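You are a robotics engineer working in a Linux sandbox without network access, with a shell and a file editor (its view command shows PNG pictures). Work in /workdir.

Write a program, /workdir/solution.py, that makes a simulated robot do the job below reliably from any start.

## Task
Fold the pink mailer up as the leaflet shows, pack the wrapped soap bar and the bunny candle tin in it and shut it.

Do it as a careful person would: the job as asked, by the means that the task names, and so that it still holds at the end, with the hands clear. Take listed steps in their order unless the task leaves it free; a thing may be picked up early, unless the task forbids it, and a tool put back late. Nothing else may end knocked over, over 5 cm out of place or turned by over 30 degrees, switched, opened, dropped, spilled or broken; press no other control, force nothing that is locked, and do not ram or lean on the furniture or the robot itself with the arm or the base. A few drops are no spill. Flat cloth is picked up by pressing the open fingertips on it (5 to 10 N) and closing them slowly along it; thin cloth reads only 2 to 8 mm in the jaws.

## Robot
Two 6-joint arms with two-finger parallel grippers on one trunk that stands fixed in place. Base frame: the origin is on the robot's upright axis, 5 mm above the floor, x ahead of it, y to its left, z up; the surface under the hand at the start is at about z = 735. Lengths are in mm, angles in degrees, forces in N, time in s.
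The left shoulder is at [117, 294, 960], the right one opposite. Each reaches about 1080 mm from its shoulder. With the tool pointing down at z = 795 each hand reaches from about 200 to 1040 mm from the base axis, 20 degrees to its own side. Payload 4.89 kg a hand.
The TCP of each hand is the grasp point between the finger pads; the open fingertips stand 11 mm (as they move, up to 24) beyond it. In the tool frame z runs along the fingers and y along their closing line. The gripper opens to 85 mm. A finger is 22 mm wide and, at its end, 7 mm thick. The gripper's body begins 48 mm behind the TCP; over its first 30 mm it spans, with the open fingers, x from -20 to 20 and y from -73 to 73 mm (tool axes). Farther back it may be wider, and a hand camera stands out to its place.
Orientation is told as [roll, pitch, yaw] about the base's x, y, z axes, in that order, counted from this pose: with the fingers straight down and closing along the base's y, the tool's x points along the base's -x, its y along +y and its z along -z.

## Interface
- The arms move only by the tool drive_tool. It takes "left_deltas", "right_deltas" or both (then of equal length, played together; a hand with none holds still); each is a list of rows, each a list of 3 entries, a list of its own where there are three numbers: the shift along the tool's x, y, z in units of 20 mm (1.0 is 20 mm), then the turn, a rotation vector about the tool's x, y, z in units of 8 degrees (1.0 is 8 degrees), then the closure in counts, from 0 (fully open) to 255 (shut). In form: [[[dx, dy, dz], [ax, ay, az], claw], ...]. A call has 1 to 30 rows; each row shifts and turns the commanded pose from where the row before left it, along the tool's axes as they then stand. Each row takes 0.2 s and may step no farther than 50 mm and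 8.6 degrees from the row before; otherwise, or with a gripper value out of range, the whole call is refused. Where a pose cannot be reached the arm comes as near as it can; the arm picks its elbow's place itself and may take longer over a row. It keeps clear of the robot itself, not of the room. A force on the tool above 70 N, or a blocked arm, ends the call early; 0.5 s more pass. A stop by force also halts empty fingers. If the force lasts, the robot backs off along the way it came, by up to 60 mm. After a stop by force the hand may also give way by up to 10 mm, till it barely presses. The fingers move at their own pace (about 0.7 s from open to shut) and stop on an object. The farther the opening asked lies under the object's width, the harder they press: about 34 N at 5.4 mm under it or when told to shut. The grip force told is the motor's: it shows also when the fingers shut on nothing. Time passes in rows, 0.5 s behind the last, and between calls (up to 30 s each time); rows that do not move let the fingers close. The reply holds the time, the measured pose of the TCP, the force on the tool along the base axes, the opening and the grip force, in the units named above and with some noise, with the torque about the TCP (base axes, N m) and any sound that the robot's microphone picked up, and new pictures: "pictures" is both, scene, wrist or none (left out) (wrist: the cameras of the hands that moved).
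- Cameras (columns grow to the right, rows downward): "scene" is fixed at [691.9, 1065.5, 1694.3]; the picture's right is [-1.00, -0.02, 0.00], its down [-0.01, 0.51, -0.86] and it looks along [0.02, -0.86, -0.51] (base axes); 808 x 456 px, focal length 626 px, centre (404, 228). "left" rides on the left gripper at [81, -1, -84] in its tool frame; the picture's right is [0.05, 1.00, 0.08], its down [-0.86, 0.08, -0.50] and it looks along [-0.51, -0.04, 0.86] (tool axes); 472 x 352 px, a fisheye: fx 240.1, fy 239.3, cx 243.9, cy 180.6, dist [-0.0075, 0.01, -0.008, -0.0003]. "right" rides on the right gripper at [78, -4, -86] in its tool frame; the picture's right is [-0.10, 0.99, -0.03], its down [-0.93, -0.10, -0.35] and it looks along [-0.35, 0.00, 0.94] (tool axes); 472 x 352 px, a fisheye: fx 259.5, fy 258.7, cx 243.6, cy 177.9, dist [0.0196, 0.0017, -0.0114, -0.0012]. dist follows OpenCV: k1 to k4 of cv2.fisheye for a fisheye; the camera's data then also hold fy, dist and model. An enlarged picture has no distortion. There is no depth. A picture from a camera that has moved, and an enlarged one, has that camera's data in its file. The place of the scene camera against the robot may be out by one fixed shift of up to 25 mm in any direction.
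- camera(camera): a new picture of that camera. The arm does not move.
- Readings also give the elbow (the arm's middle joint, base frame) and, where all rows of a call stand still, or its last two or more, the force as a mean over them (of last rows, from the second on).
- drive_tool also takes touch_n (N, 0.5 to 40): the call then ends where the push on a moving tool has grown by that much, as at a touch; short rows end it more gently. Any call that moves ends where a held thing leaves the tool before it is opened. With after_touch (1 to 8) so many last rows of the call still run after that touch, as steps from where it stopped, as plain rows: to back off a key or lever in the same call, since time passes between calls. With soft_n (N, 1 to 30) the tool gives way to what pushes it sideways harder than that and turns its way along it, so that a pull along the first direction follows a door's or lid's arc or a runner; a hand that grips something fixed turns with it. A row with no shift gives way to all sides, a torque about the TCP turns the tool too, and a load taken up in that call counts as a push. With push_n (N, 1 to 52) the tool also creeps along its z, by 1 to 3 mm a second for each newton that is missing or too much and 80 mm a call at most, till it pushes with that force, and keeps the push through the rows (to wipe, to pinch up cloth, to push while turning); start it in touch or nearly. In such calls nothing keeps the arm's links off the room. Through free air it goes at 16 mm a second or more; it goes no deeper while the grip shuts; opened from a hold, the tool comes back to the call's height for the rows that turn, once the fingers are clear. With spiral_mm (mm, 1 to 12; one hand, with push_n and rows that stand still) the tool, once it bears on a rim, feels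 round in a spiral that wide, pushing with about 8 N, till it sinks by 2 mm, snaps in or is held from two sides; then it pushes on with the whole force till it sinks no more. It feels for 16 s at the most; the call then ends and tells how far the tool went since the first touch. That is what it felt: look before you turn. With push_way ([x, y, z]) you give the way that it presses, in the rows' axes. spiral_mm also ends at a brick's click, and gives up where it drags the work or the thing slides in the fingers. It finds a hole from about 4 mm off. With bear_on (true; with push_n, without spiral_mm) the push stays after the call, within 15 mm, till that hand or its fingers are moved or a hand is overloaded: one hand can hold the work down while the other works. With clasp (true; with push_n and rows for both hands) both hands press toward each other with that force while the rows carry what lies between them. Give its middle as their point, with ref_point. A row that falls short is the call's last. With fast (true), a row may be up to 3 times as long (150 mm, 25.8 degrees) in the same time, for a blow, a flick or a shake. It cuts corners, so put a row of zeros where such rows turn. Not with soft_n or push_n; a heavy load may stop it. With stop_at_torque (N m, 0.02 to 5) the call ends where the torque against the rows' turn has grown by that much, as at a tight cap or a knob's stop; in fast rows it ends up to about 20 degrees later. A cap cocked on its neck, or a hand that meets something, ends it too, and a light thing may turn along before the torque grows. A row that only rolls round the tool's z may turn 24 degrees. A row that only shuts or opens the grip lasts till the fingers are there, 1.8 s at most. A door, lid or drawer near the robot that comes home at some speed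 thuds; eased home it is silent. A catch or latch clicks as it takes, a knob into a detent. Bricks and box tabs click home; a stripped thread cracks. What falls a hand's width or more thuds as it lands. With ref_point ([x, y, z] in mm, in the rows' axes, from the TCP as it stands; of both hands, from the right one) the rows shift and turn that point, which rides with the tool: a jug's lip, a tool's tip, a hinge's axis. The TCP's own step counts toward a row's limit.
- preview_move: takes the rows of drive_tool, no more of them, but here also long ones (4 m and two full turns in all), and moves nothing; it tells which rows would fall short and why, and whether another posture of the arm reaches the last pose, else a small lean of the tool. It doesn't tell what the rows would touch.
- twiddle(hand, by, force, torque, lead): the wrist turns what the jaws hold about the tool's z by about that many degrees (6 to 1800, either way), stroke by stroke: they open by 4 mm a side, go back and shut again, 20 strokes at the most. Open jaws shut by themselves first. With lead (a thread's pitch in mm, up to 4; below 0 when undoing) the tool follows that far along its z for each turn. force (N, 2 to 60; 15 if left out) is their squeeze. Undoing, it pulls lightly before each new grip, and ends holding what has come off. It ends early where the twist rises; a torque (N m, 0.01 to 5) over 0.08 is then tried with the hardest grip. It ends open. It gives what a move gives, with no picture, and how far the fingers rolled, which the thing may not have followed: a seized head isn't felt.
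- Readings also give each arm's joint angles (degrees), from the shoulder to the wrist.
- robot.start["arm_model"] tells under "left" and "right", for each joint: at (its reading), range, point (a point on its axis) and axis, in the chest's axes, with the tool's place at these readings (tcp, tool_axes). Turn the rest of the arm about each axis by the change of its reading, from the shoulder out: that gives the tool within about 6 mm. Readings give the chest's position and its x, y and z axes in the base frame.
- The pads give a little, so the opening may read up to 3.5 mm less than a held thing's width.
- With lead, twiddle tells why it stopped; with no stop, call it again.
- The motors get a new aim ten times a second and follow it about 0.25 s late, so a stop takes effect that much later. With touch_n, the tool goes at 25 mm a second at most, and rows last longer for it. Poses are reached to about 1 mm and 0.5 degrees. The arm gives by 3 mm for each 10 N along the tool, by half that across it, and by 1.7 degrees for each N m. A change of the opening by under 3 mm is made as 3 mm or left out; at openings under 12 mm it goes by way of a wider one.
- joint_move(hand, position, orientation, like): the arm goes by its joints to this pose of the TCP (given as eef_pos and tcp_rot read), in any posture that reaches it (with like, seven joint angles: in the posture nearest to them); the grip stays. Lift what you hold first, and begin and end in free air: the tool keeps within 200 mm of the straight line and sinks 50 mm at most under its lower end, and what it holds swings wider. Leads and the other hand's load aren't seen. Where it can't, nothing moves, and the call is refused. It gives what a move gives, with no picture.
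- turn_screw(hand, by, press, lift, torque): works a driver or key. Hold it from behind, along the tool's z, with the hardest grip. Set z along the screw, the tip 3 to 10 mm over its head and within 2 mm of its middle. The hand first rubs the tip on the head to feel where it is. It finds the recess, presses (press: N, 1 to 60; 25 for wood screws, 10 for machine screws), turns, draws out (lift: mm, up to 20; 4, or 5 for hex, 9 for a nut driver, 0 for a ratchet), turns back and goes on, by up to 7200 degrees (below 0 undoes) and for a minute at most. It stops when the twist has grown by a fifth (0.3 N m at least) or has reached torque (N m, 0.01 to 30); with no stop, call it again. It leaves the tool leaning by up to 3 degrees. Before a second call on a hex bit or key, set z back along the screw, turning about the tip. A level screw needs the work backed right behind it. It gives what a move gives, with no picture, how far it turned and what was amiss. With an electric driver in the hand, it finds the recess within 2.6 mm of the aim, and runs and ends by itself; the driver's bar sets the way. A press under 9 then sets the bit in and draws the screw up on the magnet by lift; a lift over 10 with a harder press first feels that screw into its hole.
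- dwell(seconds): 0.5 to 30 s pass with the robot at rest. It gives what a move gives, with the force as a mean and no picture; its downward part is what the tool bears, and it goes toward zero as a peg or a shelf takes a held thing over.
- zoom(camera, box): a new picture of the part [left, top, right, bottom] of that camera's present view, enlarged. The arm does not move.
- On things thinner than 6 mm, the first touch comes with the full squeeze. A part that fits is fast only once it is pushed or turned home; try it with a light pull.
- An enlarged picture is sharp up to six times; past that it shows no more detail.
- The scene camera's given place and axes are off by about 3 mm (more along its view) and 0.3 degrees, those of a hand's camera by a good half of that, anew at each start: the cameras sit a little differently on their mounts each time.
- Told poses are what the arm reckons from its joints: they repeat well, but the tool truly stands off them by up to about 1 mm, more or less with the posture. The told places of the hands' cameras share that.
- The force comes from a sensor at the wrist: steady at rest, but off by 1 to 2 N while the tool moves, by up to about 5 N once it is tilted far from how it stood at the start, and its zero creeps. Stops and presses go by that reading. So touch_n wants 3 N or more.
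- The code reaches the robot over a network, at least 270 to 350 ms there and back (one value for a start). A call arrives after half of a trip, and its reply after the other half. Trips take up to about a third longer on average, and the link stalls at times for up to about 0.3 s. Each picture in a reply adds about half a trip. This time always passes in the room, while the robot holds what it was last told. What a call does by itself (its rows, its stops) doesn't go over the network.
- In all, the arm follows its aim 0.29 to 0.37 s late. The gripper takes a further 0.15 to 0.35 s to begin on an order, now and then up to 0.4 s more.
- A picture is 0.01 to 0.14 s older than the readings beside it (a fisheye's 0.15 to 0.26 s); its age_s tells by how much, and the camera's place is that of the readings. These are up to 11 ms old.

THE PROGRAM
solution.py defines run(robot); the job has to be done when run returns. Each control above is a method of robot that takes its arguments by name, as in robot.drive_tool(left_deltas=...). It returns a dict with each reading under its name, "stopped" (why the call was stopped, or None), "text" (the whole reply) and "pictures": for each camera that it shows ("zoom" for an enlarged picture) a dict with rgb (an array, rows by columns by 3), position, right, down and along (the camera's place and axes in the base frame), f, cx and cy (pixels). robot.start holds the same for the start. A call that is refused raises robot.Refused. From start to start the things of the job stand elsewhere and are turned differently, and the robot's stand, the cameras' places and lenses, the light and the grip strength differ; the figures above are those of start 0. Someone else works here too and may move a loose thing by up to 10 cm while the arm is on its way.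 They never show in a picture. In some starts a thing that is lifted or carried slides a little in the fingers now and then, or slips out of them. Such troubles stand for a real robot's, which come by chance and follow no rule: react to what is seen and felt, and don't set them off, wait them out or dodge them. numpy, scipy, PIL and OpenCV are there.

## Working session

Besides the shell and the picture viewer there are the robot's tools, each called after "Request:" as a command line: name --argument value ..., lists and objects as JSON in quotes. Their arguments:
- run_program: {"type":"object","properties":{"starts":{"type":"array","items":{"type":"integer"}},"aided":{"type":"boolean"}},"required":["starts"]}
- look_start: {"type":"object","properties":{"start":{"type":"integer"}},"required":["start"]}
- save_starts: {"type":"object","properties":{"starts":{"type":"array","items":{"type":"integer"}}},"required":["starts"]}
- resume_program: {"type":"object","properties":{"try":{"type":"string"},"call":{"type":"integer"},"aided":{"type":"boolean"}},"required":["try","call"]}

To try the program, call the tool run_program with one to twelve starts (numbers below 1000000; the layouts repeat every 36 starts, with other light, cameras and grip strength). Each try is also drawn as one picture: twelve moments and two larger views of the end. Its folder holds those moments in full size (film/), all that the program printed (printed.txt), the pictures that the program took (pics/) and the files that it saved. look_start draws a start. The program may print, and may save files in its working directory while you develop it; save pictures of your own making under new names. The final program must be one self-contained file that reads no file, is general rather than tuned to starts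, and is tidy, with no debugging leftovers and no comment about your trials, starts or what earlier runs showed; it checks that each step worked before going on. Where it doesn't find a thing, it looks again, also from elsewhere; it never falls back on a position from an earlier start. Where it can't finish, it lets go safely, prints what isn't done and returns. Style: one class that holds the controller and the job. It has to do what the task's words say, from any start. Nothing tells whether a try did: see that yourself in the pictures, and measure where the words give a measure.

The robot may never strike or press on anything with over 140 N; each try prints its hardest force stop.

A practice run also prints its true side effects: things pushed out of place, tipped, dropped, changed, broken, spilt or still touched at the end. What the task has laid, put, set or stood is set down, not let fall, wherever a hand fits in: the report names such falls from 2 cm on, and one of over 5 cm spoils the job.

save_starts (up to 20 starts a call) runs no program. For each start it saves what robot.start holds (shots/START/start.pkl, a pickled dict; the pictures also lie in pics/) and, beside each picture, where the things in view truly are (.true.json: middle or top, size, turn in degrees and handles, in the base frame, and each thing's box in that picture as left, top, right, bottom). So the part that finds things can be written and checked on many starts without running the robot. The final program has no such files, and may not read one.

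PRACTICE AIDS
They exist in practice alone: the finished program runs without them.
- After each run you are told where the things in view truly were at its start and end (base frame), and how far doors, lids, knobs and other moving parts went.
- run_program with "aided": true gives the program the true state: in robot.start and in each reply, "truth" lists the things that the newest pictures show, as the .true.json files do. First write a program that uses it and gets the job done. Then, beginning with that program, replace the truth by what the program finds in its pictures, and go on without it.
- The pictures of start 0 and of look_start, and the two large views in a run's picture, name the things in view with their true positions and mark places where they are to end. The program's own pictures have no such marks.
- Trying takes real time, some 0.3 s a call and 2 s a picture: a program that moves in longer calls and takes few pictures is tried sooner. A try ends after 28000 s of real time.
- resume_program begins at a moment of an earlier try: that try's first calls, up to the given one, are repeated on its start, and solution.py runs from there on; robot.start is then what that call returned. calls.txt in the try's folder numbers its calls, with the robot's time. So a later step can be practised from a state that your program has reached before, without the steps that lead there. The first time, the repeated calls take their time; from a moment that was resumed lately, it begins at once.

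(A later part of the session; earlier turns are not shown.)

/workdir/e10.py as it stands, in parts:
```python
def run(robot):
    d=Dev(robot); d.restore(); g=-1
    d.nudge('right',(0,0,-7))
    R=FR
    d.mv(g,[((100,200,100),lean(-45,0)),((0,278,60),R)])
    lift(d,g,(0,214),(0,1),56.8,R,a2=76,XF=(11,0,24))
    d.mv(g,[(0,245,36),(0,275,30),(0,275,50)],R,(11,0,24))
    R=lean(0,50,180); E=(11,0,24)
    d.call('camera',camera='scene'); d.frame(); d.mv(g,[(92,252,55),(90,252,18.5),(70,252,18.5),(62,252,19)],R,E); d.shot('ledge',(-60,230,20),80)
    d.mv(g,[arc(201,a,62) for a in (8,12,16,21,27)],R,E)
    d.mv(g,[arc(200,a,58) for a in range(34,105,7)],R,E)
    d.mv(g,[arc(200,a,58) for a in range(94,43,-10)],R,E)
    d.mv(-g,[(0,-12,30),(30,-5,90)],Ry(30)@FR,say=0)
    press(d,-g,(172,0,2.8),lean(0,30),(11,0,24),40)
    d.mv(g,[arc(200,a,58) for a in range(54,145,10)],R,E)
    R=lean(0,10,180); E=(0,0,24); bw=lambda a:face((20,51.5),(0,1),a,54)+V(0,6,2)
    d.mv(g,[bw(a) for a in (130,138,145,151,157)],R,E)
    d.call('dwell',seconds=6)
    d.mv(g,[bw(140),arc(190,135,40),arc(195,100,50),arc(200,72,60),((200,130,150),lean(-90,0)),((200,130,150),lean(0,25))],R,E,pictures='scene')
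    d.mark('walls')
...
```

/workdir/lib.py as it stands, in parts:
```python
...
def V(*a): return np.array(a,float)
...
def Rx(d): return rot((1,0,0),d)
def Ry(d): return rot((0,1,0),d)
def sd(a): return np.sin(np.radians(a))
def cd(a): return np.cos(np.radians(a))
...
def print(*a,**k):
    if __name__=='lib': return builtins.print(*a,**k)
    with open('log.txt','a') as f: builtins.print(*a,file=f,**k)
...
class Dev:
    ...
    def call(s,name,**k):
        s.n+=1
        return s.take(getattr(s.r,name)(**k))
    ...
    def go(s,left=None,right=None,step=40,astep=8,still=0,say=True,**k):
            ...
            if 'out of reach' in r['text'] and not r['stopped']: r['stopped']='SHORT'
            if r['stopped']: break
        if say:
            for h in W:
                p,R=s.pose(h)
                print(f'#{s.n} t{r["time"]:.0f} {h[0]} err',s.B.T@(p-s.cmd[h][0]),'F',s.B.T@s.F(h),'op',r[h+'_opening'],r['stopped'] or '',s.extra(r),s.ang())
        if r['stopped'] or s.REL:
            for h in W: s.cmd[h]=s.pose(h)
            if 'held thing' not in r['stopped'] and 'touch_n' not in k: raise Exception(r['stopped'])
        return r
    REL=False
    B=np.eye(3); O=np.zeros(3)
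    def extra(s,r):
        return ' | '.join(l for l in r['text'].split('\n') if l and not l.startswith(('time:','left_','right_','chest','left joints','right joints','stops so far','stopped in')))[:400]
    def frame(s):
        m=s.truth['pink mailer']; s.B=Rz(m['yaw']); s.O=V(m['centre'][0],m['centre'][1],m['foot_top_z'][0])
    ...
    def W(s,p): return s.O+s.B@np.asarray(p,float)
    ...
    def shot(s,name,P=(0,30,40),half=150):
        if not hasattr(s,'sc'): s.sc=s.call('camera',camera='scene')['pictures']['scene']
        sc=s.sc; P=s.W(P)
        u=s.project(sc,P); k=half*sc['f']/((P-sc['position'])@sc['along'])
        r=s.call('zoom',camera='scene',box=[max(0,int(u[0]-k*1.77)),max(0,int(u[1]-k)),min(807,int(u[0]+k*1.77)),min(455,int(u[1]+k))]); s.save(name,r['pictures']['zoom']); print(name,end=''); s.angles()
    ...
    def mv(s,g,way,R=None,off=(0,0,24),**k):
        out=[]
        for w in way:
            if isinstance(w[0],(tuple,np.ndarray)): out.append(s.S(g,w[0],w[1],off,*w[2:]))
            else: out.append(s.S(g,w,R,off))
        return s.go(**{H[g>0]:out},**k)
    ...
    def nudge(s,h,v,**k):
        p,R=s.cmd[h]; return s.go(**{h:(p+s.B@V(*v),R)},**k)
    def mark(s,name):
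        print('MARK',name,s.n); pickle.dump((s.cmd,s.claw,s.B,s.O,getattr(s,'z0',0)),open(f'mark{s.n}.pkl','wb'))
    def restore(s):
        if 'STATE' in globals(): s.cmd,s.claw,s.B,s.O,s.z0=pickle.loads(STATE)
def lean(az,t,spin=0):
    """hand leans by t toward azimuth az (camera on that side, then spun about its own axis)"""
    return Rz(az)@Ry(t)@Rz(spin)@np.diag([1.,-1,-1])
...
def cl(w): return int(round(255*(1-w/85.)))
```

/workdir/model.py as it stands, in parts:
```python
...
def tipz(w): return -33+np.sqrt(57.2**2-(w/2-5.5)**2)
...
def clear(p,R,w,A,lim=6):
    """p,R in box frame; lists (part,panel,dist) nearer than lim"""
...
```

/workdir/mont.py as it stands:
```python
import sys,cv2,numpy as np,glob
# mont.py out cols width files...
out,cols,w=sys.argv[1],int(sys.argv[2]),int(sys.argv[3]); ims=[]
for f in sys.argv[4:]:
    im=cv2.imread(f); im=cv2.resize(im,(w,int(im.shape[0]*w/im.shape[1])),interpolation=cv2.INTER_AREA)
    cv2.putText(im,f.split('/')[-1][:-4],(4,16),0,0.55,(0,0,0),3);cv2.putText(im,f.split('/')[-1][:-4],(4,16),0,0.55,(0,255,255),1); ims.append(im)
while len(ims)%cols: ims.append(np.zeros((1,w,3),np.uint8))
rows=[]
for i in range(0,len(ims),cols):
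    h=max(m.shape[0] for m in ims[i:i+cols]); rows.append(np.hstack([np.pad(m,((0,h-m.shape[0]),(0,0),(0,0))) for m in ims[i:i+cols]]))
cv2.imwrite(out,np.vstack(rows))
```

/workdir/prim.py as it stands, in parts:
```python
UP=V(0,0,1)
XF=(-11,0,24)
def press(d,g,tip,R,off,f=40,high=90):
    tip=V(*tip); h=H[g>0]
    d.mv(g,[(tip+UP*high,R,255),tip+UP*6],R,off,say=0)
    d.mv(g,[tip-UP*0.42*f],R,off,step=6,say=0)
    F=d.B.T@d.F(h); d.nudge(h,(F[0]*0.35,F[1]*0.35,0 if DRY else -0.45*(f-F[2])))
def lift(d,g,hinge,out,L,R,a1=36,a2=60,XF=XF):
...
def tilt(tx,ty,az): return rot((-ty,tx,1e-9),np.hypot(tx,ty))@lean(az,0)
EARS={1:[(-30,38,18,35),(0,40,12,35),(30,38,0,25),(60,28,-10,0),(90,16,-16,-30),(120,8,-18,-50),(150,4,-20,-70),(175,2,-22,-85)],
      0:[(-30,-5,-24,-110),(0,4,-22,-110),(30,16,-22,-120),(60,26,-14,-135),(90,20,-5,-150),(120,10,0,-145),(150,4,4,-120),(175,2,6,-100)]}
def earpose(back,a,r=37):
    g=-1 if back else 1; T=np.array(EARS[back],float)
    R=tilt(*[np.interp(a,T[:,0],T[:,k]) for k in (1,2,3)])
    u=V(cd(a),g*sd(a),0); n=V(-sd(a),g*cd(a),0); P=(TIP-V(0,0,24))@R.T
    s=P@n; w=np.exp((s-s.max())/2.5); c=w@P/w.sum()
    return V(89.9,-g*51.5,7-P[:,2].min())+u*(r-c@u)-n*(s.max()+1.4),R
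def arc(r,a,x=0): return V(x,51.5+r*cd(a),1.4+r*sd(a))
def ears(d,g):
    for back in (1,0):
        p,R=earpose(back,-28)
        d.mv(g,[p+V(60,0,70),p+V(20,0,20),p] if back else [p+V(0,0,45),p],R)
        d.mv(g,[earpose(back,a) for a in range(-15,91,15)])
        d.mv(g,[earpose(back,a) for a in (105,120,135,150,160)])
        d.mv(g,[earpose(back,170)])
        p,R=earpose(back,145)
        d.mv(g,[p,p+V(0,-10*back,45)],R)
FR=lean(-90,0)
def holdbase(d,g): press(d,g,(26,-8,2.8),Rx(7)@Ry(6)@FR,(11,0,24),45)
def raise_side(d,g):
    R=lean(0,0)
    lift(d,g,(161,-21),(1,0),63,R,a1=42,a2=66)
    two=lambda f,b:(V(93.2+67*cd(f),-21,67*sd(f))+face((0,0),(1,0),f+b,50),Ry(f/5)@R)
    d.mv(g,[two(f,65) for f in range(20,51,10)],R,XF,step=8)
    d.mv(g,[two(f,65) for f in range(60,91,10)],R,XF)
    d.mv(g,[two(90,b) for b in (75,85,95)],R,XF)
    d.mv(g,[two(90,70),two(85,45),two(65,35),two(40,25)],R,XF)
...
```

```bash
cd /workdir && sed -n '20,23p;43,45p' last/calls.txt; python3 - <<'E'
s=open('prim.py').read()
s=s.replace("(30,16,-22,-120),(60,26,-14,-135),(90,20,-5,-150),(120,10,0,-145),(150,4,4,-120),(175,2,6,-100)","(30,18,-24,-120),(60,27,-17,-135),(90,20,-9,-145),(120,12,-5,-135),(150,7,-3,-115),(175,2,-2,-95)")
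s=s.replace("(150,4,-20,-70),(175,2,-22,-85)","(150,4,-22,-70),(175,2,-25,-85)")
a=s.index("def ears(");b=s.index("FR=")
s=s[:a]+'''def ears(d,g):
    for back in (1,0):
        d.call('camera',camera='scene'); d.frame()
        p,R=earpose(back,-30); q=p+V(12,14 if back else -14,0)
        d.mv(g,[V(200,60,100),q+V(25,0,30),q] if back else [V(150,-20,85),q+V(0,0,75),q],R)
        d.mv(g,[earpose(back,a) for a in range(-30,46,15)])
        d.mv(g,[earpose(back,a) for a in range(60,91,15)])
        d.mv(g,[earpose(back,a) for a in (105,120,135,150,160)],still=8)
        p,R=earpose(back,130)
        d.mv(g,[earpose(back,145),(p,R),(p+V(4,-12*back,62),R)])
'''+s[b:]
open('prim.py','w').write(s)
open('e11.py','w').write('''def run(robot):
    d=Dev(robot); d.restore(); g=-1
    ears(d,g)
    d.mv(-g,[(172,0,30),(185,0,100)],lean(0,30),say=0)
    press(d,g,(150,0,2.8),lean(0,30),(11,0,24),40)
    ears(d,-g)
    d.mv(-g,[((235,-21,90),lean(0,0))]); d.mv(g,[(150,0,30),(150,0,90)],lean(0,30),pictures='scene'); d.shot('ears',(0,0,60),150); d.frame()
    holdbase(d,g)
    d.mark('ears')
    raise_side(d,-g); d.shot('side',(0,0,60),150)
    d.mark('raised')
''')
E
./mk e11.py runs/023_start4/mark23.pkl
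```

```text
20 58.1 s drive_tool
21 59.3 s drive_tool
22 60.6 s drive_tool
23 65.1 s drive_tool
43 119.7 s drive_tool
44 121.6 s drive_tool
45 124.8 s drive_tool
WARN 17 right 43 [   1.   37.   89.  102.   54. -137.]
dry ok 117.39999999999996
```

Request:
resume_program --try "023_start4" --call 44 --aided true

```text
start 4: the program ran to its end; ended at 227 s after 44 calls; force stops 0; side effects: gift mailer is still touched; picture: runs/024_start4/film.png
truly, at the start (base frame, mm): pink mailer middle [591.0, 77.0, 732.0], turned -81.0 degrees; wrapped soap bar middle [876.0, -35.0, 742.0], turned -132.0 degrees; pink mailer inside top [595.0, 78.0, 734.0], turned -81.0 degrees; bunny candle tin middle [723.0, 304.0, 740.0], turned 104.0 degrees; pink mailer left inner wall middle [560.0, 268.0, 732.0], turned to -0.0 degrees (shut 90.0, open 0.0); pink mailer left wall top middle [565.0, 235.0, 732.0], turned to -0.0 degrees (shut 90.0, open 0.0); pink mailer left outer wall middle [571.0, 200.0, 732.0], turned to -0.0 degrees (shut 90.0, open 0.0); pink mailer right inner wall middle [622.0, -114.0, 732.0], turned to -0.0 degrees (shut 90.0, open 0.0); pink mailer right wall top middle [616.0, -81.0, 732.0], turned to -0.0 degrees (shut 90.0, open 0.0); pink mailer right front ear middle [528.0, -47.0, 732.0], turned to -0.0 degrees (shut 90.0, open 0.0); pink mailer left back ear middle [653.0, 201.0, 732.0], turned to 0.0 degrees (shut 90.0, open 0.0); pink mailer right outer wall middle [611.0, -46.0, 732.0], turned to -0.0 degrees (shut 90.0, open 0.0); pink mailer left front ear middle [492.0, 175.0, 732.0], turned to -0.0 degrees (shut 90.0, open 0.0); pink mailer left lid wing middle [736.0, 207.0, 732.0], turned to 0.0 degrees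 (shut 90.0, open 0.0); striped carousel roof middle [556.0, 483.0, 753.0], turned -97.0 degrees; pink mailer right back ear middle [689.0, -21.0, 732.0], turned to 0.0 degrees (shut 90.0, open 0.0)
truly, at the end (base frame, mm): pink mailer middle [560.0, 69.0, 732.0], turned -86.0 degrees; wrapped soap bar middle [876.0, -35.0, 742.0], turned -132.0 degrees; pink mailer inside top [564.0, 69.0, 734.0], turned -86.0 degrees; bunny candle tin middle [723.0, 304.0, 740.0], turned 104.0 degrees; pink mailer right inner wall middle [569.0, -67.0, 814.0], turned to 48.4 degrees (shut 90.0, open 0.0); pink mailer front wall middle [505.0, 65.0, 763.0], turned to 82.8 degrees (shut 90.0, open 0.0); pink mailer back wall middle [617.0, 73.0, 764.0], turned to 81.1 degrees (shut 90.0, open 0.0); pink mailer left front ear middle [522.0, 157.0, 765.0], turned to 89.9 degrees (shut 90.0, open 0.0); pink mailer left back ear middle [588.0, 162.0, 765.0], turned to 86.5 degrees (shut 90.0, open 0.0); pink mailer right wall top middle [570.0, -69.0, 781.0], turned to 3.0 degrees (shut 90.0, open 0.0); pink mailer left outer wall middle [552.0, 194.0, 732.0], turned to 0.0 degrees (shut 90.0, open 0.0); pink mailer right outer wall middle [568.0, -46.0, 755.0], turned to 46.9 degrees (shut 90.0, open 0.0); pink mailer lid middle [626.0, 74.0, 844.0], turned to 3.7 degrees (shut 90.0, open 0.0); pink mailer right lid wing middle [633.0, -31.0, 844.0], turned to 0.1 degrees (shut 90.0, open 0.0); pink mailer right front ear middle [534.0, -24.0, 765.0], turned to 87.6 degrees (shut 90.0, open 0.0); pink mailer right back ear middle [600.0, -19.0, 765.0], turned to 87.8 degrees (shut 90.0, open 0.0)
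truly, parts that move: pink mailer left inner wall turns from 90 (shut) to 0 (open) degrees: -0 at the start, -0 to 0.1 on the way, 0.1 at the end; pink mailer left wall top turns from 90 (shut) to 0 (open) degrees: -0 at the start, -0 to 0.9 on the way, 0.9 at the end; pink mailer left outer wall turns from 90 (shut) to 0 (open) degrees: -0 at the start, -0.1 to 0.2 on the way, 0 at the end; pink mailer right inner wall turns from 90 (shut) to 0 (open) degrees: -0 at the start, -0 to 96.9 on the way, 48.4 at the end; pink mailer right wall top turns from 90 (shut) to 0 (open) degrees: -0 at the start, -0.6 to 14.7 on the way, 3 at the end; pink mailer right front ear turns from 90 (shut) to 0 (open) degrees: -0 at the start, -20.1 to 158.3 on the way, 87.6 at the end; pink mailer left back ear turns from 90 (shut) to 0 (open) degrees: 0 at the start, -34.7 to 156.9 on the way, 86.5 at the end; pink mailer right outer wall turns from 90 (shut) to 0 (open) degrees: -0 at the start, -0 to 90.5 on the way, 46.9 at the end
```

```bash
cd /workdir && ./L
```

```text
#2 t125 l err [ 0.4 -0.  -0.2] F [ 1.2  0.6 -2.2] op 0.0   bw=89.1 lbe=-16.2 rbe=-16.2 rfe=-20.1 @[0. 0. 1.] y-86 t0
#3 t128 l err [-0.6 -0.1 -0.5] F [ 0.1  1.3 -1.4] op 0.0   lbe=42.5 lfe=-20.1 rbe=-16.2 rfe=-20.1 @[0. 0. 1.] y-86 t0
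#4 t130 l err [ 0.1 -0.2 -0.7] F [-1.3  0.8 -0.1] op 0.0   bw=92.4 lbe=90.3 lfe=-20.1 rbe=-16.2 rfe=-20.1 @[0. 0. 1.] y-86 t0
#5 t134 l err [ 0.4 -0.5 -0.1] F [-1.4 -0.7  0.5] op 0.0   bw=82.7 fw=88.0 lbe=156.9 lfe=-20.1 rbe=-16.2 rfe=-20.1 @[0. 0. 1.] y-86 t0
#6 t136 l err [ 0.6 -0.9 -0.8] F [-1.4 -0.8  0. ] op 0.0   bw=82.3 fw=88.0 lbe=87.2 lfe=-20.1 l=4.3 rbe=-16.2 rfe=-20.1 @[0. 0. 1.] y-86 t0
#8 t140 l err [ 0.5 -1.1 -1. ] F [-1.1 -0.   1. ] op 0.0   fw=88.0 lbe=86.5 lfe=-20.1 rbe=-16.2 rfe=-20.1 @[0. 0. 1.] y-86 t0
#9 t143 l err [ 0.4 -1.  -0.2] F [-0.5 -2.2 -0.8] op 0.0   fw=92.0 lbe=86.5 lfe=42.3 rbe=-16.2 rfe=-20.1 @[0. 0. 1.] y-86 t0
#10 t144 l err [ 0.3 -1.  -0.4] F [-2.   0.3 -0.9] op 0.0   fw=90.6 lbe=86.5 lfe=89.9 rbe=-16.2 rfe=-20.1 @[0.1 1.  1. ] y-86 t0
#11 t149 l err [ 0.4 -0.4 -0.7] F [-0.1  0.7  0.1] op 0.0   bw=82.3 fw=84.9 lbe=86.5 lfe=163.0 rbe=-16.2 rfe=-20.1 @[0.1 1.  1. ] y-86 t0
#12 t151 l err [ 1.1 -0.8 -0.4] F [ 0.4 -0.5 -0.5] op 0.0   fw=82.6 lbe=86.5 lfe=91.5 l=4.3 rbe=-16.2 rfe=-20.1 @[0.1 1.  1. ] y-86 t0
#16 t161 l err [-0.5  2.7 14.6] F [-0.7 -1.3 36.6] op 0.0   lbe=86.5 lfe=89.9 rbe=-16.2 rfe=-20.1 @[0.1 1.  1. ] y-86 t0
WARN 17 right 40 [   0.   37.   90.  103.   54. -136.]
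WARN 17 right 49 [   1.   39.   88.  104.   54. -135.]
#18 t164 r err [-0.7  1.4  1.3] F [ 2.4 -1.2  2.1] op 0.0   bw=82.3 lbe=86.5 lfe=89.9 rbe=-16.2 @[0. 0. 1.] y-86 t0
#19 t167 r err [-0.3  0.6  1.8] F [4.  0.6 0.2] op 0.0   lbe=86.5 lfe=89.9 rbe=41.8 rfe=-20.1 @[0. 0. 1.] y-86 t0
#20 t170 r err [-0.4  0.9  0.9] F [ 3.2 -0.4 -0.4] op 0.0   lbe=86.5 lfe=89.9 rbe=89.2 rfe=-20.1 @[0. 0. 1.] y-86 t0
#21 t174 r err [-1.2  0.7  0.4] F [ 1.2 -0.5 -1.6] op 0.0   bw=83.4 fw=82.6 lbe=86.5 lfe=89.9 rbe=158.7 rfe=-20.1 @[0. 0. 1.] y-86 t0
#22 t177 r err [-0.5  0.5  0.9] F [ 1.  -0.1 -2. ] op 0.0   fw=82.6 lbe=86.5 lfe=89.9 l=4.3 rbe=88.4 rfe=-20.1 @[0. 0. 1.] y-86 t0
#24 t180 r err [-1.   0.4  0.4] F [ 0.3  0.4 -1.7] op 0.0   fw=82.6 lbe=86.5 lfe=89.9 rbe=87.8 rfe=-20.1 @[0. 0. 1.] y-86 t0
#25 t183 r err [-0.7  0.3  0.4] F [ 2.6 -2.  -1.5] op 0.0   fw=92.7 lbe=86.5 lfe=89.9 rbe=87.8 rfe=42.8 @[0. 0. 1.] y-86 t0
#26 t185 r err [-0.7  0.8  0.8] F [ 3.6 -1.5  0.3] op 0.0   fw=91.3 lbe=86.5 lfe=89.9 rbe=87.8 rfe=89.8 @[0. 0. 1.] y-86 t0
#27 t189 r err [-1.   1.   0.9] F [ 2.1 -0.2 -0.1] op 0.0   bw=82.0 fw=85.0 lbe=86.5 lfe=89.9 rbe=87.8 rfe=158.3 @[0. 0. 1.] y-86 t0
#28 t192 r err [-1.1  1.2  1. ] F [ 1.7 -0.7 -0.2] op 0.0   fw=82.8 lbe=86.5 lfe=89.9 l=4.3 rbe=87.8 rfe=87.9 @[0. 0. 1.] y-86 t0
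#29 t196 r err [-1.5  0.8  1.2] F [ 0.2 -0.4 -0.2] op 0.0   bw=82.0 fw=82.8 lbe=86.5 lfe=89.9 @[0. 0. 1.] y-86 t0
#30 t198 l err [ 0.3 -1.1  0.7] F [ 0.8  0.1 -1.7] op 0.0   lbe=86.5 lfe=89.9 rbe=87.8 rfe=87.6 @[0. 0. 1.] y-86 t0
ears   lbe=86.5 lfe=89.9 rbe=87.8 rfe=87.6 @[0. 0. 1.] y-86 t0
#35 t206 l err [ 2.9  2.8 19.3] F [-1.3 -1.7 42.4] op 0.0   bw=81.1 fw=82.8 lbe=86.5 lfe=89.9 l=3.7 rbe=87.8 rfe=87.6 @[0. 0. 1.] y-86 t0
MARK ears 35
#37 t210 r err [4.4 1.1 3.1] F [19.5 -3.   8.9] op 0.0   bw=81.1 fw=82.8 lbe=86.5 lfe=89.9 l=3.7 rbe=87.8 rfe=87.6 @[0. 0. 1.] y-86 t0
edge 62.8 -0.4 -0.1
#38 t213 r err [4.3 1.5 6.3] F [18.9 -4.6 15.8] op 0.0   bw=81.1 fw=82.8 lbe=86.5 lfe=89.9 l=3.7 rbe=87.8 rfe=87.6 riw=45.7 @[0. 0. 1.] y-86 t0
#39 t217 r err [-0.9  0.6  1. ] F [ 2.6 -0.4  0.9] op 0.0   bw=81.1 fw=82.8 lbe=86.5 lfe=89.9 l=3.7 rbe=87.8 rfe=87.6 riw=50.4 row=5.5 rwt=13.0 @[0. 0. 1.] y-86 t0
#40 t221 r err [-1.1  0.5  0.8] F [ 3.1 -0.5  1. ] op 0.0   bw=81.1 fw=82.8 lbe=86.5 lfe=89.9 l=3.7 rbe=87.8 rfe=87.6 riw=42.7 row=58.2 rwt=10.0 @[0. 0. 1.] y-86 t0
#41 t223 r err [-0.9  0.4  1.4] F [ 3.4 -0.5  1.8] op 0.0   bw=81.1 fw=82.8 lbe=86.5 lfe=89.9 l=3.7 rbe=90.9 rfe=91.1 riw=50.8 row=90.5 rwt=13.9 @[0. 0. 1.] y-86 t0
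#42 t224 r err [-1.4  0.4  2.1] F [ 2.5 -0.4  3.3] op 0.0   bw=81.1 fw=82.8 lbe=86.5 lfe=89.9 l=3.7 rbe=90.7 rfe=90.9 riw=96.9 row=90.5 rwt=14.7 @[0. 0. 1.] y-86 t0
#43 t226 r err [-0.7  0.3  0.1] F [ 0.9 -1.   0.5] op 0.0   bw=81.1 fw=82.8 lbe=86.5 lfe=89.9 l=3.7 rbe=87.8 rfe=87.6 riw=48.4 row=46.9 rwt=3.0 @[0. 0. 1.] y-86 t0
side   bw=81.1 fw=82.8 lbe=86.5 lfe=89.9 l=3.7 rbe=87.8 rfe=87.6 riw=48.4 row=46.9 rwt=3.0 @[0. 0. 1.] y-86 t0
MARK raised 44
```

View /workdir/runs/024_start4/side.png

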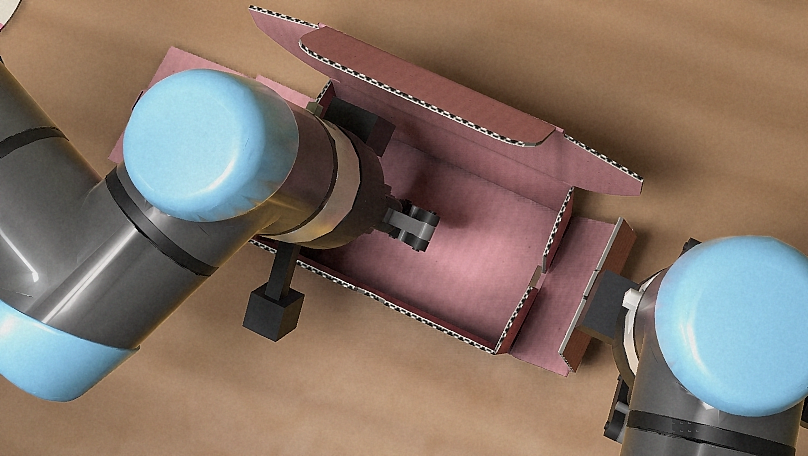

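```bash
cd /workdir
python3 - <<'E'
s=open('prim.py').read()
a=s.index("def raise_side(")
s=s[:a]+'''def touch(P,n,R,w=0,side=(-1,1)):
    tz=tipz(w); Q=np.array([(sx*x,sy*(w/2+y),tz-z) for sx in(-1,1) for sy in side for x,y,z in [(11,0,0),(11,6.3,0),(7.5,12,6)]])@R.T
    s=Q@n; k=np.exp((s-s.max())/1.5); c=k@Q/k.sum()
    return P-c-n*(s.max()-c@n)
def inner(f,wt,th,r,y=0):
    n=V(-sd(th),0,cd(th))
    return V(93.2,y,1.4)+63.1*V(cd(f),0,sd(f))+6.9*V(cd(f+wt),0,sd(f+wt))+r*V(cd(th),0,sd(th))-1.4*n,n
Z=(0,0,0)
def raise_side(d,g):
    R=lean(0,0)
    lift(d,g,(161,-21),(1,0),63,R,a1=42,a2=66)
    two=lambda f,b,r:(inner(f,12,f+b,r,-21)[0],Ry(f/5)@R)
    d.mv(g,[two(f,np.interp(f,(20,90),(65,50)),np.interp(f,(20,90),(48,22))) for f in range(20,91,10)],R,XF,step=8)
def straddle(th,r,t,az=-90):
    R=Rx(6*-az/90)@Ry(t)@lean(az,0); I,n=inner(90,np.interp(th,(140,220),(12,85)),th,r,-21*(1+az/90))
    w=max(0,(95-I[0])/cd(t)*np.interp(th,(140,175),(0,1)))
    return touch(I,n,R,w,(-1,1) if w==0 else (-np.sign(R[0,1]),)),R,cl(w)
ROLL=[(155,23,20),(170,26,20),(185,29,18),(200,31,15),(215,33,12),(230,35,9),(245,37,5),(258,39,2),(270,41,0)]
'''
open('prim.py','w').write(s)
open('e12.py','w').write('''def run(robot):
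    d=Dev(robot); d.restore(); g=1
    raise_side(d,g)
    d.mv(g,[straddle(140,21,19,az) for az in (-15,-30,-45,-60,-75,-90)],off=Z); d.mark('up')
    for k in ROLL:
        d.mv(g,[straddle(*k)],off=Z,step=3,still=1)
        if k[0] in (200,245): d.shot('r%d'%k[0],(80,0,50),80)
    p,R,c=straddle(270,41,0)
    d.mv(g,[(p,R,cl(6))],off=Z,still=3);d.mark('pinched')
    for z in (4,8,12): d.mv(g,[(p-UP*z,R)],off=Z,step=2)
    d.shot('down',(80,0,50),80)
    d.mv(g,[(p-UP*12,R,cl(30))],off=Z,still=3)
    d.mv(g,[(p+UP*60,R,cl(30))],off=Z,still=3)
    d.shot('rel',(80,0,50),80)
''')
E
cat > t1.py <<'E'
from model import *
exec(open('prim.py').read())
for k in [(140,21,19,a) for a in (0,-30,-60,-90)]+ROLL:
    p,R,c=straddle(*k); w=85*(1-c/255); wt=np.interp(k[0],(140,220),(12,85))
    A=dict(fw=83,bw=82,l=4.6,tf=36,rfe=90,rbe=90,row=90,rwt=wt,riw=k[0]-90-wt)
    print(k,p,round(w),clear(p,R,w,A,8))
E
python3 t1.py; ./mk e12.py runs/024_start4/mark35.pkl
```

```text
(140, 21, 19, 0) [ 94.7 -21.  104.9] 0 pad/rwt:7.5 pad/riw:-0.0 fol/riw:6.9
(140, 21, 19, -30) [ 94.9 -17.7 105.5] 0 pad/rwt:7.8 pad/riw:0.0 fol/riw:5.5
(140, 21, 19, -60) [ 92.4 -13.3 106.3] 0 pad/rwt:7.7 pad/riw:0.0 fol/riw:4.1
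(140, 21, 19, -90) [ 89.4   3.4 108.2] 0 pad/riw:0.0 fol/riw:3.8
(155, 23, 20) [ 87.5   4.5 102.3] 11 pad/rwt:2.4 pad/riw:0.0 fol/riw:5.8
(170, 26, 20) [87.1  5.3 93.6] 29 pad/row:-0.2 pad/rwt:-1.1 pad/riw:0.0 fol/row:8.0 fol/rwt:8.0 fol/riw:7.5
(185, 29, 18) [84.7  5.4 84.2] 38 pad/rbe:4.8 pad/row:1.2 pad/rwt:3.1 pad/riw:-0.1
(200, 31, 15) [82.2  5.  75.7] 39 pad/rfe:6.8 pad/rbe:3.9 pad/row:0.6 pad/rwt:4.3 pad/riw:-0.0
(215, 33, 12) [81.4  4.2 67.2] 37 pad/rfe:5.1 pad/rbe:3.5 pad/row:0.2 pad/rwt:4.8 pad/riw:-0.1 box/tf:7.2
(230, 35, 9) [82.3  2.9 60.3] 33 pad/rfe:4.1 pad/rbe:3.6 pad/row:0.3 pad/rwt:4.8 pad/riw:0.2 box/tf:4.5
(245, 37, 5) [84.   1.1 55.1] 26 pad/rfe:3.6 pad/rbe:3.6 pad/row:0.3 pad/rwt:3.2 pad/riw:0.2 fol/row:7.0 fol/rwt:7.0 box/tf:7.3
(258, 39, 2) [86.6 -0.8 51.1] 18 pad/rfe:3.4 pad/rbe:3.4 pad/row:0.1 pad/rwt:1.4 pad/riw:-0.1 fol/row:4.6 fol/rwt:4.6 fol/riw:7.9
(270, 41, 0) [90.  -2.5 48.2] 10 pad/rfe:3.5 pad/rbe:3.5 pad/row:0.4 pad/rwt:1.2 pad/riw:-0.0 fol/rfe:7.6 fol/row:3.2 fol/rwt:2.7 fol/riw:2.7
dry ok 54.75
```

Request:
resume_program --try "024_start4" --call 79 --aided true

```text
start 4: the program ran to its end; ended at 259 s after 26 calls; force stops 0; side effects: gift mailer is still touched; picture: runs/025_start4/film.png
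truly, at the start (base frame, mm): pink mailer middle [591.0, 77.0, 732.0], turned -81.0 degrees; wrapped soap bar middle [876.0, -35.0, 742.0], turned -132.0 degrees; pink mailer inside top [595.0, 78.0, 734.0], turned -81.0 degrees; bunny candle tin middle [723.0, 304.0, 740.0], turned 104.0 degrees; pink mailer left inner wall middle [560.0, 268.0, 732.0], turned to -0.0 degrees (shut 90.0, open 0.0); pink mailer left wall top middle [565.0, 235.0, 732.0], turned to -0.0 degrees (shut 90.0, open 0.0); pink mailer left outer wall middle [571.0, 200.0, 732.0], turned to -0.0 degrees (shut 90.0, open 0.0); pink mailer right inner wall middle [622.0, -114.0, 732.0], turned to -0.0 degrees (shut 90.0, open 0.0); pink mailer right wall top middle [616.0, -81.0, 732.0], turned to -0.0 degrees (shut 90.0, open 0.0); pink mailer right front ear middle [528.0, -47.0, 732.0], turned to -0.0 degrees (shut 90.0, open 0.0); pink mailer left back ear middle [653.0, 201.0, 732.0], turned to 0.0 degrees (shut 90.0, open 0.0); pink mailer right outer wall middle [611.0, -46.0, 732.0], turned to -0.0 degrees (shut 90.0, open 0.0); pink mailer left front ear middle [492.0, 175.0, 732.0], turned to -0.0 degrees (shut 90.0, open 0.0); pink mailer left lid wing middle [736.0, 207.0, 732.0], turned to 0.0 degrees (shut 90.0, open 0.0); striped carousel roof middle [556.0, 483.0, 753.0], turned -97.0 degrees; pink mailer right back ear middle [689.0, -21.0, 732.0], turned to 0.0 degrees (shut 90.0, open 0.0)
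truly, at the end (base frame, mm): pink mailer middle [559.0, 63.0, 732.0], turned -85.0 degrees; wrapped soap bar middle [876.0, -35.0, 742.0], turned -132.0 degrees; pink mailer inside top [563.0, 64.0, 734.0], turned -85.0 degrees; bunny candle tin middle [723.0, 304.0, 740.0], turned 104.0 degrees; pink mailer right inner wall middle [568.0, -40.0, 798.0], turned to 76.3 degrees (shut 90.0, open 0.0); pink mailer back wall middle [615.0, 68.0, 764.0], turned to 81.6 degrees (shut 90.0, open 0.0); pink mailer front wall middle [504.0, 59.0, 763.0], turned to 83.0 degrees (shut 90.0, open 0.0); pink mailer left front ear middle [519.0, 150.0, 765.0], turned to 89.8 degrees (shut 90.0, open 0.0); pink mailer left back ear middle [585.0, 157.0, 765.0], turned to 86.4 degrees (shut 90.0, open 0.0); pink mailer right lid wing middle [632.0, -36.0, 844.0], turned to 0.1 degrees (shut 90.0, open 0.0); pink mailer right wall top middle [570.0, -69.0, 785.0], turned to 33.7 degrees (shut 90.0, open 0.0); pink mailer right front ear middle [534.0, -30.0, 765.0], turned to 87.6 degrees (shut 90.0, open 0.0); pink mailer right back ear middle [600.0, -24.0, 765.0], turned to 87.8 degrees (shut 90.0, open 0.0); pink mailer right outer wall middle [568.0, -49.0, 757.0], turned to 51.7 degrees (shut 90.0, open 0.0); pink mailer left outer wall middle [549.0, 188.0, 732.0], turned to 0.3 degrees (shut 90.0, open 0.0); pink mailer lid middle [624.0, 69.0, 844.0], turned to 3.6 degrees (shut 90.0, open 0.0)
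truly, parts that move: pink mailer left inner wall turns from 90 (shut) to 0 (open) degrees: -0 at the start, -0 to 0.1 on the way, 0.1 at the end; pink mailer left wall top turns from 90 (shut) to 0 (open) degrees: -0 at the start, -0 to 0.9 on the way, 0.9 at the end; pink mailer left outer wall turns from 90 (shut) to 0 (open) degrees: -0 at the start, -0.1 to 0.3 on the way, 0.3 at the end; pink mailer right inner wall turns from 90 (shut) to 0 (open) degrees: -0 at the start, -0 to 134.1 on the way, 76.3 at the end; pink mailer right wall top turns from 90 (shut) to 0 (open) degrees: -0 at the start, -0.6 to 60.8 on the way, 33.7 at the end; pink mailer right front ear turns from 90 (shut) to 0 (open) degrees: -0 at the start, -20.1 to 158.3 on the way, 87.6 at the end; pink mailer left back ear turns from 90 (shut) to 0 (open) degrees: 0 at the start, -16.2 to 156.9 on the way, 86.4 at the end; pink mailer right outer wall turns from 90 (shut) to 0 (open) degrees: -0 at the start, -0 to 91 on the way, 51.7 at the end
```

```bash
cd /workdir && ./L | sed 's/ l[bf]e=[0-9.]*//g'; python3 mont.py v/a.png 2 600 last/r200.png last/r245.png last/down.png last/rel.png
```

```text
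#2 t210 r err [4.7 1.3 3.2] F [19.3 -2.9  8.8] op 0.0   bw=81.1 fw=82.8 l=3.7 rbe=87.8 rfe=87.6 @[0. 0. 1.] y-86 t0
edge 63.1 -0.6 0.0
#3 t213 r err [4.3 1.4 6.5] F [17.6 -4.5 14.5] op 0.0   bw=81.1 fw=82.8 l=3.7 rbe=87.8 rfe=87.6 riw=44.8 @[0. 0. 1.] y-86 t0
#4 t217 r err [-1.5  0.3  1. ] F [2.3 0.3 0.5] op 0.0   bw=81.1 fw=82.8 l=3.7 rbe=87.8 rfe=87.6 riw=49.3 row=6.7 rwt=13.2 @[0. 0. 1.] y-86 t0
#5 t222 r err [-1.7  0.2  1.4] F [2.3 0.2 2.4] op 0.0   bw=81.1 fw=82.8 l=3.7 rbe=87.8 rfe=87.6 riw=65.9 row=74.5 rwt=13.2 @[0. 0. 1.] y-86 t0
#6 t225 r err [-1.6  0.6  1.3] F [ 2.5 -2.1  1.8] op 0.0   bw=81.1 fw=82.8 l=3.7 rbe=87.8 rfe=87.8 riw=58.2 row=81.9 rwt=8.5 @[0. 0. 1.] y-86 t0
MARK up 6
#7 t227 r err [-1.2  0.4  1.7] F [ 2.4 -1.7  2.5] op 10.7   bw=81.1 fw=82.8 l=3.7 rbe=88.8 rfe=88.9 riw=60.5 row=87.3 rwt=9.1 @[0. 0. 1.] y-86 t0
#8 t229 r err [-0.8  0.   2. ] F [ 4.  -1.8  4.2] op 29.3   bw=81.1 fw=82.7 l=3.7 rbe=91.8 rfe=92.2 riw=65.4 row=90.6 rwt=11.9 @[0. 0. 1.] y-86 t0
#9 t231 r err [-0.9  0.   1.1] F [ 1.9 -1.7  2.2] op 38.3   bw=81.1 fw=82.7 l=3.7 rbe=92.2 rfe=92.8 riw=81.1 row=90.7 rwt=13.0 @[0. 0. 1.] y-86 t0
#10 t232 r err [-1.3  0.3  1.4] F [2.2 0.2 2.5] op 38.3   bw=81.1 fw=82.7 l=3.7 rbe=91.5 rfe=91.8 riw=96.2 row=90.6 rwt=12.4 @[0. 0. 1.] y-86 t0
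r200   bw=81.1 fw=82.7 l=3.7 rbe=90.9 rfe=91.2 riw=96.3 row=90.5 rwt=12.4 @[0. 0. 1.] y-86 t0
#13 t235 r err [-1.4  0.7  1.1] F [ 1.6 -1.4  2. ] op 38.3   bw=81.1 fw=82.7 l=3.7 rbe=89.5 rfe=89.5 riw=110.9 row=90.0 rwt=11.6 @[0. 0. 1.] y-86 t0
#14 t237 r err [-0.8  0.8  1.3] F [3.6 0.8 2.6] op 31.6   bw=81.0 fw=82.6 l=3.7 rbe=94.9 rfe=96.1 riw=127.4 row=91.0 rwt=9.7 @[0. 0. 1.] y-86 t0
#15 t240 r err [-0.7 -0.1  1. ] F [ 2.8 -1.2  0.2] op 25.2 stopped in row 3 (right hand): the held thing left the tool; the commanded pose is now the measured one  bw=81.2 fw=82.7 l=3.7 rbe=89.9 rfe=90.1 riw=134.1 row=90.4 rwt=17.1 @[0.1 1.  1. ] y-86 t0
r245   bw=81.2 fw=82.7 l=3.7 rbe=89.9 rfe=90.1 riw=133.9 row=90.4 rwt=17.4 @[0.1 1.  1. ] y-86 t0
#17 t243 r err [-0.5  0.1 -0.1] F [ 1.5 -0.3  0.4] op 19.7 stopped in row 4 (right hand): the held thing left the tool; the commanded pose is now the measured one  bw=81.5 fw=82.8 l=3.7 rbe=89.9 rfe=89.9 riw=127.8 row=90.4 rwt=35.2 @[1.1 0.9 1. ] y-86 t0
#18 t246 r err [-0.2  0.7  1.2] F [1.7 1.9 2.5] op 11.6   bw=81.6 fw=83.0 l=3.7 rbe=90.0 rfe=90.0 riw=122.9 row=90.4 rwt=52.9 @[ 1.  -0.1  1. ] y-86 t0
#19 t248 r err [0.3 0.  0.2] F [ 2.3 -1.5  2. ] op 9.3   bw=81.6 fw=83.0 l=3.7 rbe=89.9 rfe=89.9 riw=120.7 row=90.4 rwt=58.8 @[-0.1 -1.   1. ] y-86 t0
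MARK pinched 19
#20 t249 r err [0.3 0.  4.2] F [ 2.2 -2.2  9.3] op 9.3   bw=81.6 fw=83.0 l=3.7 rbe=89.9 rfe=89.9 riw=120.1 row=90.4 rwt=59.4 @[-0.1 -1.   1. ] y-86 t0
#21 t250 r err [0.3 0.  8.1] F [ 3.9 -4.4 17.8] op 9.3   bw=81.6 fw=83.0 l=3.7 rbe=89.9 rfe=89.9 riw=119.5 row=90.4 rwt=60.1 @[-0.1 -1.   1. ] y-86 t0
#22 t252 r err [ 0.1  0.2 10.7] F [ 4.6 -6.3 24. ] op 9.3   bw=81.6 fw=83.0 l=3.7 rbe=89.9 rfe=89.9 riw=118.9 row=90.4 rwt=60.7 @[-0.1 -1.   1. ] y-86 t0
down   bw=81.6 fw=83.0 l=3.7 rbe=89.9 rfe=89.9 riw=118.8 row=90.4 rwt=60.8 @[-0.1 -1.   1. ] y-86 t0
#24 t256 r err [ 0.4 -0.4 10.5] F [-0.1  0.   0.4] op 30.4   bw=81.6 fw=83.0 l=3.7 rbe=89.4 rfe=89.4 riw=115.3 row=89.6 rwt=49.7 @[ 0.9 -1.1  1. ] y-86 t0
#25 t258 r err [ 0.3 -0.6  0.5] F [ 0.2 -0.2 -1.1] op 29.9   bw=81.6 fw=83.0 l=3.6 rbe=87.8 rfe=87.6 riw=76.3 row=51.7 rwt=33.7 @[ 5.9 -1.4  1. ] y-85 t0
rel   bw=81.6 fw=83.0 l=3.6 rbe=87.8 rfe=87.6 riw=76.3 row=51.7 rwt=33.7 @[ 5.9 -1.4  1. ] y-85 t0
```

View /workdir/v/a.png

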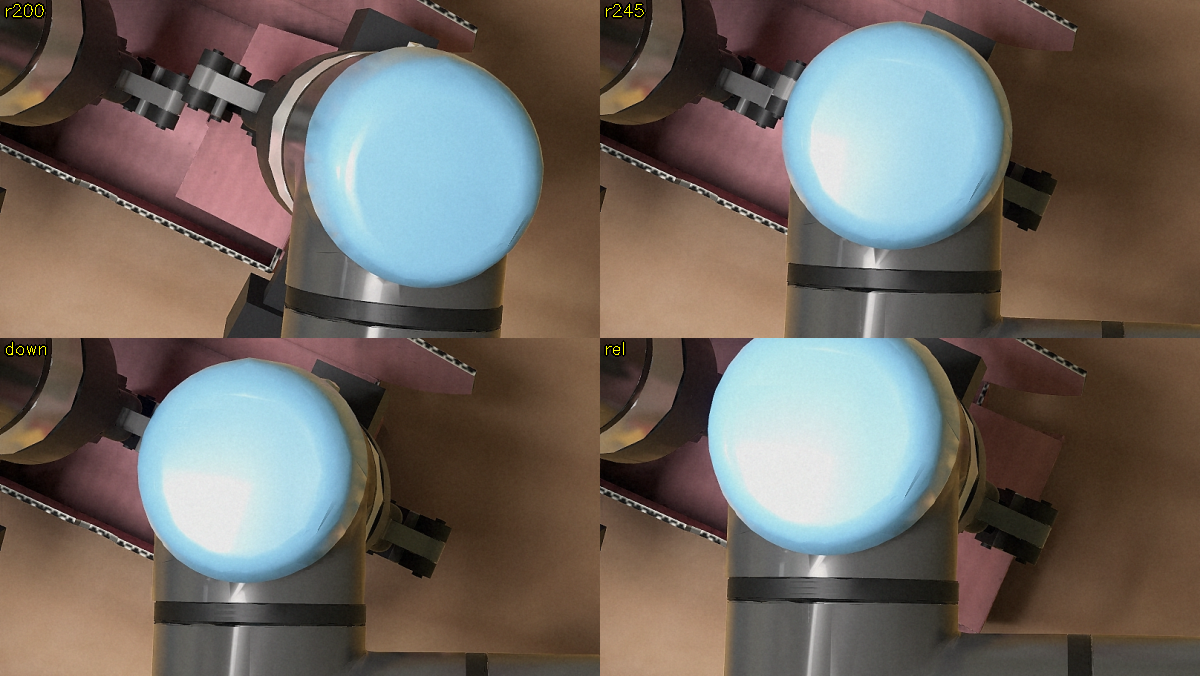

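```bash
cd /workdir
python3 - <<'E'
s=open('lib.py').read()
s=s.replace("        rows={}\n","        rows={}; k0=dict(k)\n")
s=s.replace("raise Exception(r['stopped'])\n","""raise Exception(r['stopped'])
            if 'held thing' in r['stopped']:
                j=min(m-1,int(np.searchsorted(np.cumsum(ns),i+int(r['stopped'].split('row ')[1].split()[0]))))
                return s.go(**{h:W[h][j:] for h in W},step=step,astep=astep,still=still,say=say,**k0)
""")
open('lib.py','w').write(s)
s=open('prim.py').read()
a=s.index("def straddle(")
s=s[:a]+'''def straddle(th,r,t,f=6,az=-90):
    R=Rx(f*-az/90)@Ry(t)@lean(az,0); I,n=inner(90,np.interp(th,(235,270),(12,60)),th,r,-21*(1+az/90)+(f-6)*0.55)
    w=max(0,(95-I[0])/cd(t)*np.interp(th,(140,175),(0,1)))
    return touch(I,n,R,w,(-1,1) if w==0 else (-np.sign(R[0,1]),)),R,cl(w)
ROLL=[(155,23,20),(170,26,20),(185,29,18),(200,31,15,10),(215,34,12,15),(230,38,9,20),(245,44,5,26),(256,49,2,32)]
def seat(z,w): return (V(90,25,z-50.4),Rx(35)@FR,cl(w))
'''
s=s.replace("press(d,g,(26,-8,2.8),Rx(7)@Ry(6)@FR,(11,0,24),45)","press(d,g,(44,-3,2.8),tilt(18,-3,0),(11,0,24),45)")
open('prim.py','w').write(s)
open('e12.py','w').write('''def run(robot):
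    d=Dev(robot); d.restore(); g=1
    d.nudge('left',(0,0,110)); holdbase(d,-1)
    raise_side(d,g)
    d.mv(g,[straddle(140,21,19,6,az) for az in (-15,-30,-45,-60,-75,-90)],off=Z); d.mark('up')
    d.mv(g,[straddle(*k) for k in ROLL],off=Z,step=4,still=1)
    d.mark('rolled')
    d.mv(g,[seat(73,14)],step=3,still=2)
    d.mv(g,[seat(71,9)],step=3,still=3)
    for z in (66,62,58,54,50,46):
        r=d.mv(g,[seat(z,9)],step=2)
        if 'click' in r['text']: break
    d.shot('down',(80,0,50),80)
    d.mv(g,[seat(66,9),seat(66,20)],still=3)
    d.mv(g,[seat(130,20)],still=3)
    d.shot('rel',(80,0,50),80); d.mark('side1')
''')
E
cat > t1.py <<'E'
from model import *
exec(open('prim.py').read())
for k in ROLL:
    p,R,c=straddle(*k); w=85*(1-c/255); wt=np.interp(k[0],(235,270),(12,60))
    A=dict(fw=83,bw=82,l=4.6,tf=36,rfe=90,rbe=90,row=90,rwt=wt,riw=k[0]-90-wt)
    print(k,p,round(w),clear(p,R,w,A,5))
A.update(rwt=90,riw=90,fw=88,bw=88)
p,R,c=seat(66,9); print(p-R@V(0,0,24),clear(p-R@V(0,0,24),R,10,A,8))
R=tilt(18,-3,0); print(clear(V(44,-3,2.8)-R@V(11,0,24),R,0,A,12))
E
python3 t1.py; ./mk e12.py runs/024_start4/mark35.pkl
```

```text
(155, 23, 20) [ 88.7   4.5 103. ] 11 pad/rwt:2.6 pad/riw:-0.0
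(170, 26, 20) [88.9  5.2 95.6] 26 pad/row:1.8 pad/rwt:-0.9 pad/riw:-0.0
(185, 29, 18) [86.9  5.3 87.9] 34 pad/row:1.4 pad/rwt:2.1 pad/riw:0.0
(200, 31, 15, 10) [84.8  8.1 81.6] 34 pad/rbe:4.0 pad/row:0.7 pad/rwt:2.6 pad/riw:-0.0
(215, 34, 12, 15) [83.9  9.7 74.4] 33 pad/rbe:3.9 pad/row:0.6 pad/rwt:3.3 pad/riw:0.2
(230, 38, 9, 20) [84.2 10.1 66.4] 29 pad/rbe:3.6 pad/row:0.3 pad/rwt:3.3 pad/riw:-0.0
(245, 44, 5, 26) [84.5  9.8 56.1] 25 pad/rbe:3.6 pad/row:0.3 pad/rwt:2.8 pad/riw:0.1
(256, 49, 2, 32) [85.7  8.6 47. ] 20 pad/rbe:3.6 pad/row:0.3 pad/rwt:1.6 pad/riw:0.2 fol/row:4.0 fol/rwt:4.0 link/row:4.9 link/rwt:4.9
[90.  11.2 35.3] pad/base:6.3 pad/rfe:3.5 pad/rbe:3.5 pad/row:0.4 pad/riw:-0.1 fol/rfe:5.5 fol/rbe:6.8 fol/row:2.4 fol/rwt:2.1 fol/riw:1.9 link/rfe:5.5 link/row:2.4 link/rwt:1.9 link/riw:1.9 body/rfe:3.5 body/row:0.1 body/rwt:0.1 body/riw:0.1
pad/base:-0.3 fol/table:9.0 fol/base:6.2 link/fw:0.6 link/l:-1.3 link/rwt:11.7 link/riw:11.7 link/rlw:5.9 body/tf:-1.3
dry ok 59.35
```

```bash
cd /workdir && sed -i 's/(44,-3,2.8),tilt(18,-3,0)/(44,0,2.8),tilt(18,-7,0)/' prim.py && ./mk e12.py runs/024_start4/mark35.pkl
```

```text
dry ok 59.35
```

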